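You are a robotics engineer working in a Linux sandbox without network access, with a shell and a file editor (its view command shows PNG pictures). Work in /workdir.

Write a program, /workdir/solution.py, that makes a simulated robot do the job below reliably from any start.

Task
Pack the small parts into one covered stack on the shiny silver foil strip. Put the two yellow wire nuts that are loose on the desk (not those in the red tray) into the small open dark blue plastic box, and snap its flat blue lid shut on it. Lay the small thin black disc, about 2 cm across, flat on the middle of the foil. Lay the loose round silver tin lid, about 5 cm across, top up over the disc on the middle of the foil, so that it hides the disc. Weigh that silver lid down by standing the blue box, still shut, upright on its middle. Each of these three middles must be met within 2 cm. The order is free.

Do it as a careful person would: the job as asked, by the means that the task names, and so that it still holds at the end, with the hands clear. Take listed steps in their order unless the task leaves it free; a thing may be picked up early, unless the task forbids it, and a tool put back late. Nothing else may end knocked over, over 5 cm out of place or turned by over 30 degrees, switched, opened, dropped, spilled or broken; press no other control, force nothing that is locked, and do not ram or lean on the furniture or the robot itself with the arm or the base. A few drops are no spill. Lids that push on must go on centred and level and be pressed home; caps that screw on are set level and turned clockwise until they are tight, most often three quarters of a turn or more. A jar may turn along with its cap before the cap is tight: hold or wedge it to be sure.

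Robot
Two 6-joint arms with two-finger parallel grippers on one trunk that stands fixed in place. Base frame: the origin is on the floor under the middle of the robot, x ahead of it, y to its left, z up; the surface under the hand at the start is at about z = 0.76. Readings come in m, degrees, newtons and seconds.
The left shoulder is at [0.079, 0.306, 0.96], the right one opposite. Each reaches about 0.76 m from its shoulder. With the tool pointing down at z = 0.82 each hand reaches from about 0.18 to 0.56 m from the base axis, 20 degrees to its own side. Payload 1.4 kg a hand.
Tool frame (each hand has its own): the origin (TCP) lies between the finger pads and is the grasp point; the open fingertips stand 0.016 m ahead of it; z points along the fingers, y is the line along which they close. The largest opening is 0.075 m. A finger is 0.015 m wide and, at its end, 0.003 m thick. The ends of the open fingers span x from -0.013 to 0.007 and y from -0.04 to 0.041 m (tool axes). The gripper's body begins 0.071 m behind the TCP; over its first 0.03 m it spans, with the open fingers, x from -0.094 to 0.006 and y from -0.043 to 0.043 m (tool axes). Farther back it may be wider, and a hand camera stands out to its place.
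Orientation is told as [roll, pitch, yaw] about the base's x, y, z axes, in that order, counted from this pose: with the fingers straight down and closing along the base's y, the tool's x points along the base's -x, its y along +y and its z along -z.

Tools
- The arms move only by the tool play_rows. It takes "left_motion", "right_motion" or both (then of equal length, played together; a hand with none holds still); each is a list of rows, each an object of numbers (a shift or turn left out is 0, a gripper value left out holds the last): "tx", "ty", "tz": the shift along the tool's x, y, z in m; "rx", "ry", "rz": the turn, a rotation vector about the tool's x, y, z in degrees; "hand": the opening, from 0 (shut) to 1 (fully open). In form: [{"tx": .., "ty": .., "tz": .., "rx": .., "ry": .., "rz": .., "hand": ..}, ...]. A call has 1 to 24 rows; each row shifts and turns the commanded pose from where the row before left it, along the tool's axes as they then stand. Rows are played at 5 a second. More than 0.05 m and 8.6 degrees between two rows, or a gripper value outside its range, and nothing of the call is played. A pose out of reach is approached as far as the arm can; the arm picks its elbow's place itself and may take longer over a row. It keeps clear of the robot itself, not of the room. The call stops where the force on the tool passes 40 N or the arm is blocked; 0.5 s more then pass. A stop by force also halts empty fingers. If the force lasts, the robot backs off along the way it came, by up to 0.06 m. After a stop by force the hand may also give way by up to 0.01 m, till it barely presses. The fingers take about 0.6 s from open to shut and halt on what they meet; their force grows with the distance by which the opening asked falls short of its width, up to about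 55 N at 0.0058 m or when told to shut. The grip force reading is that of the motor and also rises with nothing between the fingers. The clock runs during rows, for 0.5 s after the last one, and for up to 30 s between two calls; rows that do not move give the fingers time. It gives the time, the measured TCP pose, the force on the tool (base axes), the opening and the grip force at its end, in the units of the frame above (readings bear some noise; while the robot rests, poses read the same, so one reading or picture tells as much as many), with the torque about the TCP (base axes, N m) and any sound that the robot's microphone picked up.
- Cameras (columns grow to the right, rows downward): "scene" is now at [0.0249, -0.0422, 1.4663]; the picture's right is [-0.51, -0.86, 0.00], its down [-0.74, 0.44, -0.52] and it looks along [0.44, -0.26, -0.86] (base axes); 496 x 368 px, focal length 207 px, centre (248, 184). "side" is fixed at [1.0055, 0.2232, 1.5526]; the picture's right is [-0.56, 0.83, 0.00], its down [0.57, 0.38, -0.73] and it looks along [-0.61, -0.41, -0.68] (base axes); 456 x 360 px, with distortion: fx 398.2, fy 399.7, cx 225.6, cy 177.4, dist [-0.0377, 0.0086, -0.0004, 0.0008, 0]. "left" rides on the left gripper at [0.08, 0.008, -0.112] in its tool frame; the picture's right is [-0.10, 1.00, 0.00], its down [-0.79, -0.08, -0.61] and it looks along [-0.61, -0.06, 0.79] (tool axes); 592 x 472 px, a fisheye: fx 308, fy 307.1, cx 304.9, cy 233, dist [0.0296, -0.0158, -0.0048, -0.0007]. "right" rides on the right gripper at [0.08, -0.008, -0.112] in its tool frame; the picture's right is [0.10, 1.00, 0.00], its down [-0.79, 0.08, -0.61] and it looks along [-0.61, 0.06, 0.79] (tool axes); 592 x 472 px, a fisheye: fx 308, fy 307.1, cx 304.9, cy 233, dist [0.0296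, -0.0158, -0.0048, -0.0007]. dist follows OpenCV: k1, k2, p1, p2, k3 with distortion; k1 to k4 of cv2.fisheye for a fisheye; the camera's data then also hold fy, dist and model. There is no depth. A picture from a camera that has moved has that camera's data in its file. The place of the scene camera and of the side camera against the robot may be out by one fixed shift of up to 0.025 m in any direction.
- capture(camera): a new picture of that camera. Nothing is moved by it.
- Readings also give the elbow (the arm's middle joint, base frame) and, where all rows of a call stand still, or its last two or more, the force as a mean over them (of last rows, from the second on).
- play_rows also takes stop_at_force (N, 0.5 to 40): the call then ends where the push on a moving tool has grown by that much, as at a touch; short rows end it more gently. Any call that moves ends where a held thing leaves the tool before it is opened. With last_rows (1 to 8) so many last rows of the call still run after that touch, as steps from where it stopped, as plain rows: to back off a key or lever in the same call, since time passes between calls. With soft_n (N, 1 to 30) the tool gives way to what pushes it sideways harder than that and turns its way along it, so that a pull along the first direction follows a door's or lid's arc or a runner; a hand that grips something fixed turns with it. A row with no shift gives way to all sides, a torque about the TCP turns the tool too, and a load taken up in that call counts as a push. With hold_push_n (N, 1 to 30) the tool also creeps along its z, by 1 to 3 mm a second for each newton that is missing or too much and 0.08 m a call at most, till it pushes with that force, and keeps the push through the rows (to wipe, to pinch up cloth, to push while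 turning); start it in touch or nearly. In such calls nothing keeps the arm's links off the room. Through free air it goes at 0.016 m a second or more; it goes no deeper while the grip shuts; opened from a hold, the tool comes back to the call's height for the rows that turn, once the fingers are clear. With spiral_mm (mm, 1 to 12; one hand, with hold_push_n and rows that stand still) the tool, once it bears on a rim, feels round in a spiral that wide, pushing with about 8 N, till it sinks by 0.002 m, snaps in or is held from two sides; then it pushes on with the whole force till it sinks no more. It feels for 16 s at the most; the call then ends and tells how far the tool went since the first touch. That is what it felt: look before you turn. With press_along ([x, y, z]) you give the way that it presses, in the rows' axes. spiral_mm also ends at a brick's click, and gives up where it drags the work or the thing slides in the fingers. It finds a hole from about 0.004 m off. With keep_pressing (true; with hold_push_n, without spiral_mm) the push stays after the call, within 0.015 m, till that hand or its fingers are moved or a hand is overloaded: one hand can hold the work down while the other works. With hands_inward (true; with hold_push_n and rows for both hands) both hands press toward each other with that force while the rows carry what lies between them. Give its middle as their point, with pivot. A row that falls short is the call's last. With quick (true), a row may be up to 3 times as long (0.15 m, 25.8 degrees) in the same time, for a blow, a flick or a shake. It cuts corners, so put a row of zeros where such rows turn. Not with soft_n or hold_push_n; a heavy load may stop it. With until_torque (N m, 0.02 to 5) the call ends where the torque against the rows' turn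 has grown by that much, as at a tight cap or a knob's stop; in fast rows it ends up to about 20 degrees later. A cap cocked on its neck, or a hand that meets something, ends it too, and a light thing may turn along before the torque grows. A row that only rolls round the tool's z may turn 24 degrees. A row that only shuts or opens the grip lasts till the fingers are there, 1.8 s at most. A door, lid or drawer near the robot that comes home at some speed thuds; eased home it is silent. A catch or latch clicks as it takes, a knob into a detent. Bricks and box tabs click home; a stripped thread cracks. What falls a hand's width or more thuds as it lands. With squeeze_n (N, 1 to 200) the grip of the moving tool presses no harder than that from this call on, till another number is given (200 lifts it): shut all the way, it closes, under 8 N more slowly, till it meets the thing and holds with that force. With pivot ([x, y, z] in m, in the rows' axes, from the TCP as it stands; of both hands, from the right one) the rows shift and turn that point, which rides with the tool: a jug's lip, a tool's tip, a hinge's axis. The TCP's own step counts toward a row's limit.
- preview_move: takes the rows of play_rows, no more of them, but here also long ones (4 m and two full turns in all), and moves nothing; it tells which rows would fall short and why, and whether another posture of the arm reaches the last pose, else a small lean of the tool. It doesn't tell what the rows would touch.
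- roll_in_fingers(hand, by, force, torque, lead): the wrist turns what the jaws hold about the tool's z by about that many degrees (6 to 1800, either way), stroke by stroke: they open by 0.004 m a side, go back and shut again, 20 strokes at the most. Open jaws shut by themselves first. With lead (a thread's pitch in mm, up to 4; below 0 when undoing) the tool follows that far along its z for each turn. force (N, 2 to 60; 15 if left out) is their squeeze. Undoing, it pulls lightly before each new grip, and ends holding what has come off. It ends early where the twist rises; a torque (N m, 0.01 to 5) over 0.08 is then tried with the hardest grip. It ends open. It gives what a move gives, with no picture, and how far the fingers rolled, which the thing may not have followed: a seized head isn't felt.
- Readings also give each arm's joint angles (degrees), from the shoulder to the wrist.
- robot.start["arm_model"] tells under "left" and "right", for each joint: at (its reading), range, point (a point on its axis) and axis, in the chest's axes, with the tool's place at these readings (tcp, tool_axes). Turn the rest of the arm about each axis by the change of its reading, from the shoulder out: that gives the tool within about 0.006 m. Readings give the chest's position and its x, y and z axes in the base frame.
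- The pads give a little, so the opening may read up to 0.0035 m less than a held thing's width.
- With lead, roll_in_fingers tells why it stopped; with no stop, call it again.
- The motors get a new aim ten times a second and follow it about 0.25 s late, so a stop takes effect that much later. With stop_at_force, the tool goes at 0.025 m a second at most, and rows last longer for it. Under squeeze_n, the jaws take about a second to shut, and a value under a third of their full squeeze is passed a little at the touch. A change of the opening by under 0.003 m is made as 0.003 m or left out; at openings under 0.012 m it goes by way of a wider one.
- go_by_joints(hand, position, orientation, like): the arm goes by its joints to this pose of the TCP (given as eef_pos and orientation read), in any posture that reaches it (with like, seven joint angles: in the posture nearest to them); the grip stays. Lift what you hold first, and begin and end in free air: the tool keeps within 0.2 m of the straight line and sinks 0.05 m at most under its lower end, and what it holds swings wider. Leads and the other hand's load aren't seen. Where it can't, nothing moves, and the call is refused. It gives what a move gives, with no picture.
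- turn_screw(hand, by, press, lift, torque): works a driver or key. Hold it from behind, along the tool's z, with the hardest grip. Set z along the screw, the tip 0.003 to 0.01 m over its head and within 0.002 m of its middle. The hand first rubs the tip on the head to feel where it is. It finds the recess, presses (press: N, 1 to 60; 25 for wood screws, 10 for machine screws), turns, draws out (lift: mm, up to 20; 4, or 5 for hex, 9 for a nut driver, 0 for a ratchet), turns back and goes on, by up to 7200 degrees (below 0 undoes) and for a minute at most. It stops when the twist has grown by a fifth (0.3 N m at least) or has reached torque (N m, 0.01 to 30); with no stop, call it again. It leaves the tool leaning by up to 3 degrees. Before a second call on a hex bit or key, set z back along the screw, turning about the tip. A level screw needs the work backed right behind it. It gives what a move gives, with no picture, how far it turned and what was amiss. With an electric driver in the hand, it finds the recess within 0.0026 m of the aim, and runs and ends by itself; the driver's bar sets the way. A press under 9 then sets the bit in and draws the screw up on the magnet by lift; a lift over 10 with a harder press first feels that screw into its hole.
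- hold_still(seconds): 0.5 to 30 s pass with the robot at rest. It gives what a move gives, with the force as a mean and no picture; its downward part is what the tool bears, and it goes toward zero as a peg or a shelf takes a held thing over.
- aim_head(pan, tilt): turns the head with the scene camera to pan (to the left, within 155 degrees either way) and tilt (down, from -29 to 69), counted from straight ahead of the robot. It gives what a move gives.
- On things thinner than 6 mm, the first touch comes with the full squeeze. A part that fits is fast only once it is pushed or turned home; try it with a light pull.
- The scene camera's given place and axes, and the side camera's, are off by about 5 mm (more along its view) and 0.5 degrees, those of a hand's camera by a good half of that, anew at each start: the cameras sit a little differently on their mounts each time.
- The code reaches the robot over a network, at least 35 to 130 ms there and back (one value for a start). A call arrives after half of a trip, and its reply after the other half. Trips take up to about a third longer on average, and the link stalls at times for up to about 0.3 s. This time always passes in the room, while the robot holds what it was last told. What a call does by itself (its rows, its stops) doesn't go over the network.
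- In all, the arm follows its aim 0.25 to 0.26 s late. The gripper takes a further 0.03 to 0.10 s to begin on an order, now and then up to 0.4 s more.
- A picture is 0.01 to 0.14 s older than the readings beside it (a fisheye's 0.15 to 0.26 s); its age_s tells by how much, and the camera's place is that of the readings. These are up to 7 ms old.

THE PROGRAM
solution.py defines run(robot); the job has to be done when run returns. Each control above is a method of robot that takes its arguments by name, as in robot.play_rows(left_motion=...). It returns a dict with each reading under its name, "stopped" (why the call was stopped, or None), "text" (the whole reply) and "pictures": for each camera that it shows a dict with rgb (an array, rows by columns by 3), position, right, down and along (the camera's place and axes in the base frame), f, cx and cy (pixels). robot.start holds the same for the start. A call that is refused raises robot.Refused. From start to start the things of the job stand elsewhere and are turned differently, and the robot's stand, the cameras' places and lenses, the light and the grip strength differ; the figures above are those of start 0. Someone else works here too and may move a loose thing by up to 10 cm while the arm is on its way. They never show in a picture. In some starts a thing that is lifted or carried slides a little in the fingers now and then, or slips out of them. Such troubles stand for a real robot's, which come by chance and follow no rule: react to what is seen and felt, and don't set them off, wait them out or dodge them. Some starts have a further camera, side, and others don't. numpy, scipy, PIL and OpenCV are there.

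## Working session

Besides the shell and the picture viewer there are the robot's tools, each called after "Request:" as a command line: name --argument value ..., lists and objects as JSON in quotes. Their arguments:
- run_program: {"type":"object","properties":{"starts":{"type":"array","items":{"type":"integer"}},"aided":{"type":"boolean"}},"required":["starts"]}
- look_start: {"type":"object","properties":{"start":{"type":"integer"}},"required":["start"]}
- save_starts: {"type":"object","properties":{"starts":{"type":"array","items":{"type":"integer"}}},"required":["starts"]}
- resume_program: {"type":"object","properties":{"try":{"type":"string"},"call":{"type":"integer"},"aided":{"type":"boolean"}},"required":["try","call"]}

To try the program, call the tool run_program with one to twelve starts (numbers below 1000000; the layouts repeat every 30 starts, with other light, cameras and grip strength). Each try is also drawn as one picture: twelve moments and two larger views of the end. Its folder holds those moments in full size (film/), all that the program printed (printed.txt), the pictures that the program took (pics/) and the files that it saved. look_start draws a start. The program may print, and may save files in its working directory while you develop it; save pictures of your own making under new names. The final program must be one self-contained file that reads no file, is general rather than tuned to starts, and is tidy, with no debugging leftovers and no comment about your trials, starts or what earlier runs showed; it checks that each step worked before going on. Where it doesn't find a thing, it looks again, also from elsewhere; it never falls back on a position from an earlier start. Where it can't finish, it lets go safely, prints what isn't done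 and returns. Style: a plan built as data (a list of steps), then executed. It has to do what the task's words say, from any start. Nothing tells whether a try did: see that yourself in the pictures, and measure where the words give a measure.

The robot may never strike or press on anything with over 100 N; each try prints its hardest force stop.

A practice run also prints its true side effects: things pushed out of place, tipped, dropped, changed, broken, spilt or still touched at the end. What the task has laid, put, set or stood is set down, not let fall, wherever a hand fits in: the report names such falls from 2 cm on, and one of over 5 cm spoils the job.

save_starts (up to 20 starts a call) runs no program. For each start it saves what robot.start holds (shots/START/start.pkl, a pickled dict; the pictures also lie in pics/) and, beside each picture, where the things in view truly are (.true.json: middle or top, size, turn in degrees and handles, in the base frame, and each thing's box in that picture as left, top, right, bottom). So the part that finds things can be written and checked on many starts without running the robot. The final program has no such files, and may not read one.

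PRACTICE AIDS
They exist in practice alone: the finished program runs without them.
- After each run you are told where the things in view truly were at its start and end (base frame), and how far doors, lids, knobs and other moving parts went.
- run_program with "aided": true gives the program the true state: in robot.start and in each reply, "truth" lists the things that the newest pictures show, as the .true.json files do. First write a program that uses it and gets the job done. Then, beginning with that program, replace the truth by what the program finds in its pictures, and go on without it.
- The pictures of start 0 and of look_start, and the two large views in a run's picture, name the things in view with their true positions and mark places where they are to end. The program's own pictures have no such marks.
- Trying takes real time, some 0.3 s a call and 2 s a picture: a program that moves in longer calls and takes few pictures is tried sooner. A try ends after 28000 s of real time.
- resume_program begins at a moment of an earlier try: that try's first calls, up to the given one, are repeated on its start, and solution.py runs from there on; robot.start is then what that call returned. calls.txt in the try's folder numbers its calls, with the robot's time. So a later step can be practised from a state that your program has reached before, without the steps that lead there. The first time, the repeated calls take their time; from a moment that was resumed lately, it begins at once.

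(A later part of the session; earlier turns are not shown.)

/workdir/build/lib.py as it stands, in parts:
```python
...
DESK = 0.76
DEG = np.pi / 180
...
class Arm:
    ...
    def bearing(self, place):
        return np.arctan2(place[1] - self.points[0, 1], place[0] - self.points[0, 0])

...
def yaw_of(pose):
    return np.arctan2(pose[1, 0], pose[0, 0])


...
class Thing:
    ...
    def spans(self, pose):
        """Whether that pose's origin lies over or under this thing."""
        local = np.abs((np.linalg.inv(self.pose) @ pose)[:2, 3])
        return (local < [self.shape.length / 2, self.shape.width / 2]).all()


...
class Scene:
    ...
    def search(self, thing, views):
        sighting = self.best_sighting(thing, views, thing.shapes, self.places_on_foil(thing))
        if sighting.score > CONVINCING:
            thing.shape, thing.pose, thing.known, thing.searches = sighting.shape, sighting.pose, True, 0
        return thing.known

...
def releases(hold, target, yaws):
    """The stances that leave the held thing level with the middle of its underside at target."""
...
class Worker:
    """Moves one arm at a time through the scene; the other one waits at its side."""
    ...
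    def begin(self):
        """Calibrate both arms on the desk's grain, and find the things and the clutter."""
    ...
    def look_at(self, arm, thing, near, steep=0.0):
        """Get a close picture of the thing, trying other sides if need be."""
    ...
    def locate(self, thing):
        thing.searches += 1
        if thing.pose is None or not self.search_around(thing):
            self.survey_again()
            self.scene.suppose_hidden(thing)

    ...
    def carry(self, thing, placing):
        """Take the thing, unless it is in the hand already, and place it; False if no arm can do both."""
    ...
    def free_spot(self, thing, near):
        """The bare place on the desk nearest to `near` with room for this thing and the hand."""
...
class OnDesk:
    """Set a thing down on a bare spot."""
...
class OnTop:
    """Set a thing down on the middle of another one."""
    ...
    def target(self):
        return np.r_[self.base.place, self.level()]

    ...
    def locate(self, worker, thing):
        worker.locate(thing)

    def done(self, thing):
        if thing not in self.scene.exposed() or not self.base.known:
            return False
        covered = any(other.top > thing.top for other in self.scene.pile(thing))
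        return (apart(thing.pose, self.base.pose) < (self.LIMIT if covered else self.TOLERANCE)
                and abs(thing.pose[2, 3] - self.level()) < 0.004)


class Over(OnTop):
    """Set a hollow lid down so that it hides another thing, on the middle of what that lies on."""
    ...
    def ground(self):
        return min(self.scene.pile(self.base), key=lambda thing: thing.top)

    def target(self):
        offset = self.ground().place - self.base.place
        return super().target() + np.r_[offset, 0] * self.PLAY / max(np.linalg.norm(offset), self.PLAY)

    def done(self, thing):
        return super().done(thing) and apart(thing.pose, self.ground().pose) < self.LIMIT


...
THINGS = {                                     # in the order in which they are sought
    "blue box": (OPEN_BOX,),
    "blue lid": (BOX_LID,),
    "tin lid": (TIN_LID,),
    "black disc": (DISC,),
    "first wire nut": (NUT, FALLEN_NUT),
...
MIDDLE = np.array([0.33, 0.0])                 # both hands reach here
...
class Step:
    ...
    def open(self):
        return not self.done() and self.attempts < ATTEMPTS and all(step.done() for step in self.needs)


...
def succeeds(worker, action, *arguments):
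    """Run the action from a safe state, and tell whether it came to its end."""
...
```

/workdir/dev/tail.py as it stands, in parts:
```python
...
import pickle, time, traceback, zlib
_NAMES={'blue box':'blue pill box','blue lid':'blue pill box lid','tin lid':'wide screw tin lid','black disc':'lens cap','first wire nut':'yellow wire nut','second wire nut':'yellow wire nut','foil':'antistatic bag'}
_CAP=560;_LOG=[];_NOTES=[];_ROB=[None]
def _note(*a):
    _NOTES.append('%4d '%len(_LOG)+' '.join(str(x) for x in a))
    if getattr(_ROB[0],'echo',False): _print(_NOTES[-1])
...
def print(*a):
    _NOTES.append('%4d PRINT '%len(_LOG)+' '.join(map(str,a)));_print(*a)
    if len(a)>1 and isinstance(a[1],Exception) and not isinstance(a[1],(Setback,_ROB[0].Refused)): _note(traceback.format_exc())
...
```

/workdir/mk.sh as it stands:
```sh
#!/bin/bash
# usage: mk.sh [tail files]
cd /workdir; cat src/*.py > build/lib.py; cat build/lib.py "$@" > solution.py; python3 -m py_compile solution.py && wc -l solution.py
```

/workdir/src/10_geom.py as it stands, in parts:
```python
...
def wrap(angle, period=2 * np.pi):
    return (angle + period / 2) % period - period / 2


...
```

View /workdir/view/pics.png

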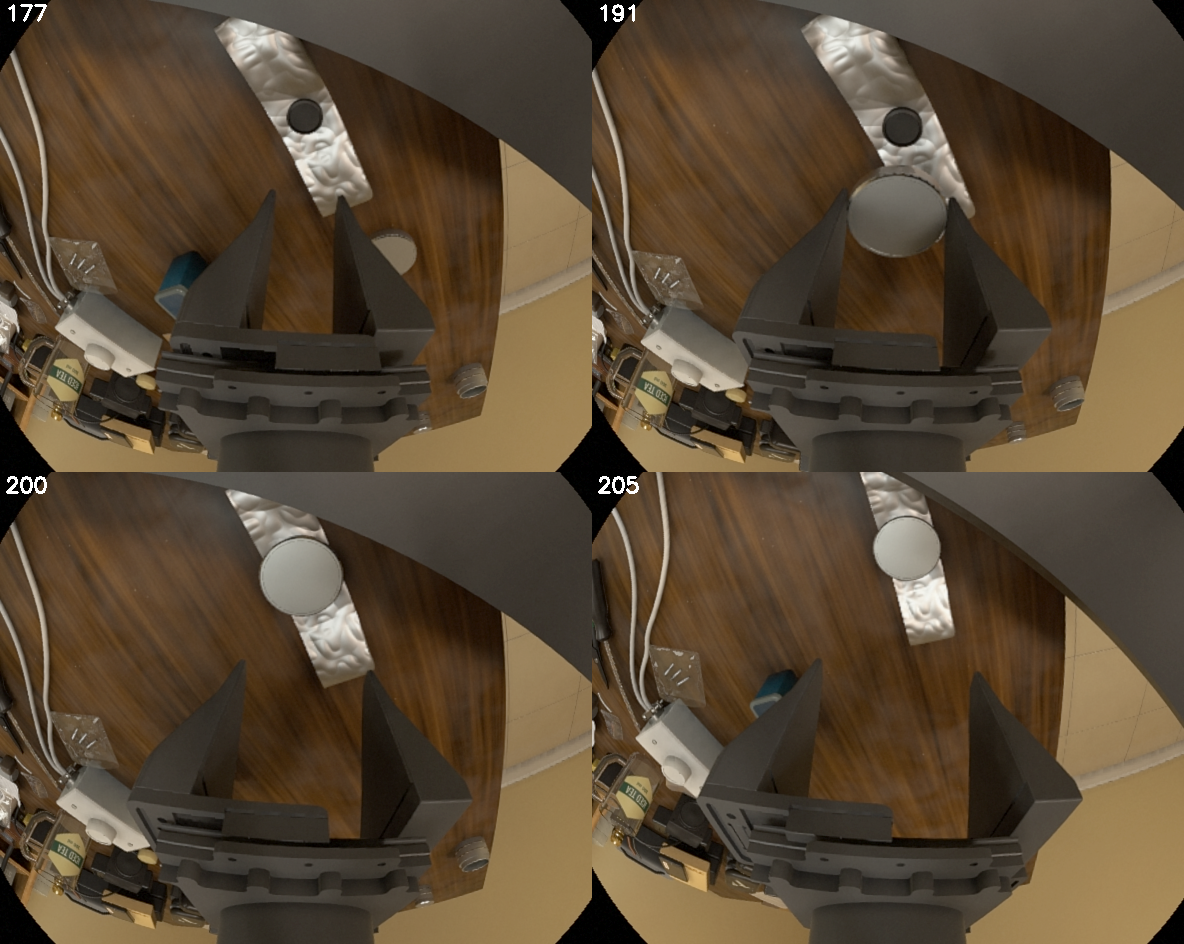

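```bash
cd /workdir; python3 - <<'EOF'
import pickle,zlib,numpy as np
start,log=pickle.loads(zlib.decompress(open('runs/032_start60/log.z','rb').read()))
for i in (194,195,196,197,198):
    n,k,r=log[i-1]
    print(i,n)
    for row in k.get('right_motion',[]): print('   ',{a:round(b*(1000 if a[0]=='t' else 1),2) for a,b in row.items()})
    print(r['text'][:700])
EOF
```

```text
194 play_rows
    {'tx': 3.09, 'ty': -1.24, 'tz': 9.69, 'rx': 0.51, 'ry': 1.14, 'rz': 0.01}
    {'tx': -0.09, 'ty': -0.01, 'tz': 4.88, 'rx': 0.0, 'ry': 0.0, 'rz': 0.0}
    {'tx': -0.09, 'ty': -0.01, 'tz': 4.88, 'rx': 0.0, 'ry': 0.0, 'rz': 0.0}
    {'tx': -0.09, 'ty': -0.01, 'tz': 4.88, 'rx': 0.0, 'ry': 0.0, 'rz': 0.0}
    {'tx': -0.09, 'ty': -0.01, 'tz': 4.88, 'rx': 0.0, 'ry': 0.0, 'rz': 0.0}
    {'tx': -0.09, 'ty': -0.01, 'tz': 4.89, 'rx': 0.0, 'ry': 0.0, 'rz': 0.0}
    {'tx': -0.04, 'ty': -0.0, 'tz': 2.52, 'rx': 0.0, 'ry': 0.0, 'rz': 0.0}
    {'tx': -0.04, 'ty': -0.0, 'tz': 2.52, 'rx': 0.0, 'ry': 0.0, 'rz': 0.0}
    {'tx': -0.05, 'ty': -0.01, 'tz': 3.03, 'rx': 0.0, 'ry': 0.0, 'rz': 0.0}
time_s: 252.7
left_eef_pos: [0.2687, 0.4035, 0.9772]
left_orientation: [0.7, -0.2, 0.1]
left_force: [0.1, 0.1, 0.3]
left_moment: [-0.03, -0.01, 0.0]
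left_gripper_width: 0.0749
left_gripper_force: 0.1
left_joint angles: [-21.9, -0.2, 0.0, 105.5, 74.3, 90.6, -21.8]
left_elbow: [0.0781, 0.307, 1.224]
right_eef_pos: [0.2059, -0.1247, 0.7779]
right_orientation: [0.2, 1.4, 19.5]
right_force: [0.5, -0.8, 2.8]
right_moment: [-0.08, 0.04, 0.01]
right_gripper_width: 0.0492
right_gripper_force: 16.1
right_joint angles: [44.9, 19.5, 0.0, 133.7, 27.9, 89.2, 25.4]
right_elbow: [0.137, -0.224, 1.2087]
right joints allow a turn about the tool's z of: [70.0, -30.0]
chest position: [0.0, 0.0001, 0.96]
chest a
195 play_rows
    {'tx': -2.04, 'ty': 0.41, 'tz': -0.11, 'rx': -0.18, 'ry': -0.18, 'rz': 0.13}
    {'tx': 0.0, 'ty': -0.0, 'tz': 0.0, 'rx': -0.0, 'ry': 0.0, 'rz': 0.0}
time_s: 253.7
left_eef_pos: [0.2687, 0.4035, 0.9772]
left_orientation: [0.7, -0.2, 0.1]
left_force: [0.3, 0.3, -0.4]
left_moment: [0.0, -0.02, 0.05]
left_gripper_width: 0.0749
left_gripper_force: 0.2
left_joint angles: [-21.9, -0.2, 0.0, 105.5, 74.3, 90.6, -21.8]
left_elbow: [0.0781, 0.307, 1.224]
right_eef_pos: [0.2061, -0.1246, 0.7773]
right_orientation: [0.2, 1.5, 19.4]
right_force: [-1.0, -2.3, 3.8]
right_moment: [-0.04, 0.01, -0.03]
right_gripper_width: 0.0492
right_gripper_force: 16.5
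right_joint angles: [44.8, 19.7, 0.0, 133.7, 27.9, 89.1, 25.4]
right_elbow: [0.1369, -0.2231, 1.2089]
right joints allow a turn about the tool's z of: [70.0, -30.0]
chest position: [0.0, 0.0001, 0.96]
che
196 play_rows
    {'hand': 0.79}
time_s: 254.6
left_eef_pos: [0.2687, 0.4035, 0.9772]
left_orientation: [0.7, -0.2, 0.1]
left_force: [0.6, 0.3, 0.2]
left_mean force: [0.58, 0.25, -0.31]
left_moment: [-0.02, -0.01, 0.02]
left_gripper_width: 0.0749
left_gripper_force: 0.1
left_joint angles: [-21.9, -0.2, 0.0, 105.5, 74.3, 90.6, -21.8]
left_elbow: [0.0781, 0.307, 1.224]
right_eef_pos: [0.2061, -0.1247, 0.7773]
right_orientation: [0.2, 1.6, 19.4]
right_force: [-1.5, -3.2, 3.3]
right_mean force: [-1.83, -2.57, 2.98]
right_moment: [0.03, -0.06, -0.02]
right_gripper_width: 0.0591
right_gripper_force: 0.0
right_joint angles: [44.8, 19.7, 0.0, 133.7, 27.9, 89.1, 25.4]
right_elbow: [0.1369, -0.2231, 1.2089]
right joints allow a turn 
197 play_rows
    {'tx': -2.83, 'ty': 1.77, 'tz': -8.06, 'rx': -0.5, 'ry': -0.91, 'rz': -0.13}
    {'tx': -1.11, 'ty': 0.47, 'tz': -12.03, 'rx': -0.08, 'ry': -0.18, 'rz': -0.03}
    {'tx': 0.16, 'ty': -0.13, 'tz': -11.56, 'rx': -0.0, 'ry': -0.0, 'rz': -0.02}
    {'tx': 0.18, 'ty': -0.11, 'tz': -11.55, 'rx': -0.0, 'ry': -0.0, 'rz': -0.02}
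    {'tx': 0.2, 'ty': -0.09, 'tz': -11.54, 'rx': -0.0, 'ry': -0.0, 'rz': -0.02}
    {'tx': 0.21, 'ty': -0.08, 'tz': -11.53, 'rx': 0.0, 'ry': -0.0, 'rz': -0.01}
time_s: 256.4
left_eef_pos: [0.2687, 0.4035, 0.9772]
left_orientation: [0.7, -0.2, 0.1]
left_force: [-0.3, 0.0, -0.6]
left_moment: [-0.01, -0.04, 0.03]
left_gripper_width: 0.0749
left_gripper_force: 0.1
left_joint angles: [-21.9, -0.2, 0.0, 105.5, 74.3, 90.6, -21.8]
left_elbow: [0.0781, 0.307, 1.224]
right_eef_pos: [0.2142, -0.1173, 0.8432]
right_orientation: [1.5, -0.9, 19.3]
right_force: [-0.2, -0.7, 1.6]
right_moment: [0.05, -0.07, 0.01]
right_gripper_width: 0.0591
right_gripper_force: 0.1
right_joint angles: [44.6, 8.7, 0.0, 128.0, 41.9, 89.0, 25.3]
right_elbow: [0.1031, -0.2579, 1.2209]
right joints allow a turn about the tool's z of: [90.0, -80.0]
chest position: [0.0, 0.0001, 0.96]
ch
198 play_rows
    {'tx': -11.86, 'ty': -4.15, 'tz': 5.44, 'rx': 0.72, 'ry': 1.42, 'rz': -0.02}
    {'tx': -15.32, 'ty': -1.53, 'tz': -0.22, 'rx': 0.05, 'ry': -0.05, 'rz': -0.0}
    {'tx': 0.0, 'ty': -0.0, 'tz': -0.0, 'rx': 0.0, 'ry': -0.0, 'rz': 0.0}
time_s: 257.6
left_eef_pos: [0.2687, 0.4035, 0.9772]
left_orientation: [0.7, -0.2, 0.1]
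left_force: [0.8, -0.5, -0.2]
left_moment: [0.0, -0.02, 0.01]
left_gripper_width: 0.0749
left_gripper_force: 0.0
left_joint angles: [-21.9, -0.2, 0.0, 105.5, 74.3, 90.6, -21.8]
left_elbow: [0.0781, 0.307, 1.224]
right_eef_pos: [0.2355, -0.1163, 0.8355]
right_orientation: [0.3, 1.7, 19.1]
right_force: [-2.4, -1.5, 0.7]
right_moment: [0.0, -0.05, -0.04]
right_gripper_width: 0.0591
right_gripper_force: 0.0
right_joint angles: [41.9, 15.4, 0.0, 122.1, 43.9, 89.1, 22.7]
right_elbow: [0.127, -0.2398, 1.2139]
right joints allow a turn about the tool's z of: [100.0, -150.0]
chest position: [0.0, 0.0001, 0.96]
che
```

```bash
cd /workdir; cat > dev/tinstat.py <<'EOF'
import re,glob,sys,numpy as np
def tr(line,key):
    m=re.search(key+r'\[(-?\d+) (-?\d+) (-?\d+)\](?:y(-?\d+)t(\d+))?',line.replace('.0t','t').replace('.0 ',' '))
    return m and np.array([float(x) if x else np.nan for x in m.groups()])
rows=[]
for f in sorted(sum([glob.glob('runs/%s_*/notes.txt'%r) for r in sys.argv[1:]],[])):
    L=open(f).read().split('\n');mode=None;last=None;rel=None;fy=None;wait=False
    for l in L:
        if 'PLAN' in l: mode='tin' if 'tin lid Over' in l else None
        m=re.search(r'foil\[[^\]]*\]y(-?[\d.]+)',l)
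        if m and 'mine' in l: fy=float(m.group(1))
        if 'release [' in l and mode: rel=np.array([float(x) for x in re.findall(r'-?\d+',l.split('release')[1])[:5]])
        if 'lowered err' in l: low=l
        if mode and re.search(r'grip 0\.059 ',l): wait=True
        if ' truth ' in l:
            if wait:
                d0,d1,t1,f0,f1=tr(last,'cap'),tr(l,'cap'),tr(l,'tin lid'),tr(last,'bag'),tr(l,'bag')
                if all(x is not None for x in (d0,d1,t1,f0,f1)):
                    a=(rel[3]+90-fy+90)%180-90
                    u=np.array([np.cos(np.radians(fy)),np.sin(np.radians(fy))]);R=np.array([u,[-u[1],u[0]]])
                    rows.append((f.split('/')[1],a,rel[4],R@(d1-d0)[:2],R@(t1[:2]-rel[:2]),R@(f1-f0)[:2],np.linalg.norm((d1-f1)[:2]),np.linalg.norm((t1-f1)[:2]),d0[4],d0[2],re.search(r'err \[([^\]]*)\]',low).group(1)))
                wait=False;mode=None
            last=l
np.set_printoptions(precision=0,suppress=True)
for r in sorted(rows,key=lambda r:abs(r[1])): print(r[0].ljust(12),'ang %4.0f lean %3.0f'%r[1:3],'disc',str(r[3]).ljust(12),'tin',str(r[4]).ljust(10),'foil',str(r[5]).ljust(10),'off %4.1f %4.1f tilt %.0f z %.0f'%r[6:10],r[10])
EOF
python3 dev/tinstat.py 021 022 023 025 026 032
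```

```text
032_start62  ang   -1 lean -24 disc [0. 1.]      tin [-1. -1.]  foil [0. 0.]    off  5.0  1.0 tilt 4 z 765 0.1 0.0 0.9
022_start20  ang   13 lean -12 disc [-1.  0.]    tin [-1. -2.]  foil [0. 0.]    off  3.6  4.5 tilt 4 z 765 -0.1 -0.1 1.2
022_start18  ang  -18 lean   0 disc [ 1. -5.]    tin [0. 0.]    foil [-0. -2.]  off  7.1  4.1 tilt 4 z 765 3.0 -1.2 3.2
023_start27  ang   29 lean   0 disc [0. 0.]      tin [-2.  1.]  foil [0. 0.]    off  2.2  2.2 tilt 4 z 765 -0.7 0.4 1.3
022_start16  ang  -31 lean   0 disc [ 1. -1.]    tin [0. 1.]    foil [-0. -1.]  off  4.1  4.0 tilt 4 z 765 -0.1 -1.0 1.0
023_start26  ang   41 lean   0 disc [-1.  0.]    tin [-3.  4.]  foil [0. 1.]    off  0.0  3.2 tilt 3 z 765 -0.0 1.2 0.9
022_start23  ang   42 lean -12 disc [2. 3.]      tin [3. 5.]    foil [3. 4.]    off  2.0  4.1 tilt 4 z 765 -0.2 0.8 0.5
022_start22  ang   42 lean  -0 disc [0. 0.]      tin [-1.  0.]  foil [0. 0.]    off  2.2  4.5 tilt 4 z 765 0.6 0.7 0.7
023_start28  ang   42 lean  -0 disc [0. 0.]      tin [ 6. -5.]  foil [0. 0.]    off  3.0  2.0 tilt 4 z 765 0.3 0.2 1.1
021_start12  ang   42 lean -12 disc [-0. -1.]    tin [3. 2.]    foil [-1. -1.]  off  6.0  8.1 tilt 4 z 765 0.8 -0.2 1.0
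023_start33  ang   43 lean -12 disc [2. 2.]      tin [4. 2.]    foil [3. 4.]    off  3.0  1.4 tilt 4 z 765 -1.1 -0.3 0.3
022_start10  ang   43 lean -12 disc [0. 0.]      tin [1. 1.]    foil [0. 0.]    off  2.8  2.8 tilt 3 z 765 0.3 -0.5 0.8
023_start32  ang   43 lean  -0 disc [0. 0.]      tin [-0. -2.]  foil [0. 0.]    off  4.5  3.6 tilt 3 z 765 0.6 0.0 1.1
021_start14  ang   43 lean -12 disc [0. 1.]      tin [3. 1.]    foil [0. 0.]    off  4.5  5.0 tilt 3 z 765 -0.1 0.1 0.7
025_start40  ang   43 lean  -0 disc [ 2. -2.]    tin [4. 2.]    foil [2. 2.]    off  3.2  3.6 tilt 3 z 765 -1.0 0.7 0.3
022_start25  ang   44 lean -12 disc [3. 3.]      tin [1. 4.]    foil [3. 3.]    off  3.0  4.0 tilt 4 z 765 0.5 0.6 0.8
032_start58  ang   44 lean  -0 disc [0. 0.]      tin [ 5. -3.]  foil [0. 0.]    off  1.0  2.8 tilt 3 z 765 -0.3 1.1 0.9
026_start54  ang   44 lean  -0 disc [-8. -9.]    tin [  8. -12.] foil [-3. -3.]  off  7.0  5.0 tilt 4 z 765 0.8 1.1 0.9
025_start45  ang  -44 lean   0 disc [0. 0.]      tin [ 3. -2.]  foil [0. 0.]    off  1.0  2.2 tilt 3 z 765 -0.6 -1.5 1.3
022_start24  ang   44 lean   0 disc [-4.  4.]    tin [ 9. -6.]  foil [-3.  3.]  off  2.8  7.3 tilt 4 z 765 0.2 1.4 0.8
032_start61  ang  -45 lean  -0 disc [0. 0.]      tin [0. 1.]    foil [-1.  2.]  off  3.0  2.2 tilt 3 z 765 -0.0 -0.5 0.7
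026_start50  ang  -45 lean  -0 disc [0. 0.]      tin [-1. -2.]  foil [-0. -1.]  off  2.2  1.4 tilt 4 z 765 -0.8 -0.1 0.9
025_start46  ang  -46 lean  -0 disc [-1.  0.]    tin [-2.  1.]  foil [0. 0.]    off  1.4  2.2 tilt 3 z 765 0.6 -0.6 1.1
032_start59  ang   56 lean  -0 disc [10. -4.]    tin [2. 3.]    foil [4. 2.]    off  6.7  4.1 tilt 3 z 765 1.0 -1.1 0.3
023_start31  ang   58 lean   0 disc [-2.  1.]    tin [3. 1.]    foil [-1.  0.]  off  3.2  4.1 tilt 3 z 765 -0.2 0.0 0.9
021_start13  ang   58 lean  -0 disc [-2. -6.]    tin [-6. -0.]  foil [2. 3.]    off  7.2  2.2 tilt 4 z 765 -0.3 0.3 0.8
032_start60  ang   58 lean  -0 disc [-17.   6.]  tin [-11.  -0.] foil [-2.  4.]  off 15.3  7.2 tilt 4 z 765 -0.1 -0.7 0.8
021_start17  ang   58 lean   0 disc [0. 0.]      tin [-1.  0.]  foil [-1.  1.]  off  1.4  0.0 tilt 4 z 765 0.5 -1.2 1.0
026_start47  ang   58 lean   0 disc [-6. -4.]    tin [-1.  1.]  foil [-3. -3.]  off  2.0  9.5 tilt 3 z 765 -1.0 1.1 1.2
023_start29  ang   58 lean  -0 disc [0. 0.]      tin [1. 2.]    foil [0. 0.]    off  2.2  4.5 tilt 4 z 765 0.2 0.5 1.3
023_start30  ang   59 lean  -0 disc [-3.  0.]    tin [-1. -4.]  foil [-2. -3.]  off  5.0  6.3 tilt 3 z 765 0.9 1.5 0.9
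025_start41  ang   59 lean  -0 disc [2. 1.]      tin [4. 1.]    foil [0. 0.]    off  5.0  4.1 tilt 4 z 765 0.2 0.6 0.7
021_start15  ang  -60 lean  -0 disc [-3.  3.]    tin [4. 2.]    foil [-3.  4.]  off  0.0  2.2 tilt 3 z 765 -0.3 0.7 1.2
021_start19  ang  -60 lean  -0 disc [-0.  1.]    tin [ 1. -3.]  foil [0. 0.]    off  1.4  1.4 tilt 3 z 765 -0.6 -1.4 1.1
021_start21  ang  -61 lean   0 disc [0. 1.]      tin [-3.  0.]  foil [0. 0.]    off  1.0  0.0 tilt 3 z 765 0.6 0.2 1.0
022_start18  ang  -65 lean  -0 disc [0. 1.]      tin [-3.  0.]  foil [-1.  1.]  off  7.1  9.1 tilt 4 z 764 0.8 -2.0 1.7
025_start43  ang   73 lean   0 disc [-1.  1.]    tin [-9. -0.]  foil [0. 0.]    off  3.6  6.1 tilt 3 z 765 -0.5 0.8 1.1
026_start53  ang   86 lean -12 disc [0. 1.]      tin [-3.  3.]  foil [-1.  1.]  off  4.2  4.0 tilt 4 z 765 1.0 -0.4 0.9
025_start44  ang   88 lean -12 disc [ 1. -1.]    tin [4. 1.]    foil [0. 0.]    off  3.6  2.2 tilt 3 z 765 0.1 0.8 0.9
025_start42  ang   88 lean -12 disc [0. 0.]      tin [ 2. -0.]  foil [0. 0.]    off  3.2  1.0 tilt 4 z 765 1.1 -0.4 1.1
032_start57  ang   88 lean -12 disc [0. 0.]      tin [1. 2.]    foil [0. 0.]    off  3.6  2.8 tilt 4 z 765 0.2 0.5 0.1
026_start48  ang   89 lean  -0 disc [0. 0.]      tin [0. 0.]    foil [0. 1.]    off  7.1  4.1 tilt 4 z 764 0.6 0.4 1.6
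026_start52  ang   89 lean  -0 disc [0. 0.]      tin [-5.  4.]  foil [0. 0.]    off  1.4  4.1 tilt 3 z 765 -1.5 0.1 1.3
032_start55  ang   89 lean -12 disc [0. 0.]      tin [-3.  2.]  foil [0. 0.]    off  4.2  3.2 tilt 4 z 765 -0.2 0.0 0.4
025_start6   ang   89 lean   0 disc [0. 0.]      tin [0. 1.]    foil [0. 0.]    off  1.4  2.2 tilt 3 z 765 0.1 -0.5 1.1
026_start49  ang   89 lean   0 disc [0. 0.]      tin [ 4. -1.]  foil [0. 0.]    off  1.4  2.0 tilt 3 z 765 -0.8 -0.1 1.1
032_start56  ang   89 lean   0 disc [0. 0.]      tin [-4.  2.]  foil [0. 0.]    off  2.0  1.4 tilt 4 z 765 1.8 -0.4 0.9
```

```bash
cd /workdir; cat > dev/cycle.py <<'EOF'

# ======== harness: repeated tin placings
_CAP=900;_VAR=[0.0,55]
_tg=Over.target
Over.target=lambda s:_tg(s)+[0,0,_VAR[0]]
def _st(s,hold):
    fy=yaw_of(s.ground().pose)
    return releases(hold,s.target(),[wrap(fy-np.pi/2+sg*_VAR[1]*DEG,np.pi)+k*np.pi for sg in (1,-1) for k in (-1,0,1)])
Over.stances=_st
def _run(robot):
    things = {name: Thing(name, shapes) for name, shapes in THINGS.items()}
    worker = Worker(robot, list(things.values()));worker.begin()
    disc,tin,foil=things['black disc'],things['tin lid'],things['foil']
    a=Step(disc,OnTop(worker.scene,foil),[]);b=Step(tin,Over(worker.scene,disc),[a])
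    def off(w):
        if not w.scene.hold and not tin.known: w.locate(tin)
        w.carry(tin,OnDesk(w.free_spot(tin,MIDDLE)));disc.known=True
        w.look_at(w.busy,disc,np.r_[disc.place,DESK,w.busy.bearing(disc.place)/2,0])
    for cycle in range(12):
        _VAR[0]=(0.0,0.003)[cycle%2];_note('VAR',_VAR[0])
        for arm in worker.arms: arm.shunned.clear()
        for _ in range(3):
            if not a.done(): succeeds(worker,attempt,a,[tin])
        succeeds(worker,attempt,b,[])
        for _ in range(3):
            if worker.scene.hold or tin.pose is None or foil.spans(tin.pose): succeeds(worker,off)
    succeeds(worker,Worker.stand_down,Worker.put_away)
EOF
./mk.sh dev/tail.py dev/cycle.py
```

```text
1903 solution.py
```

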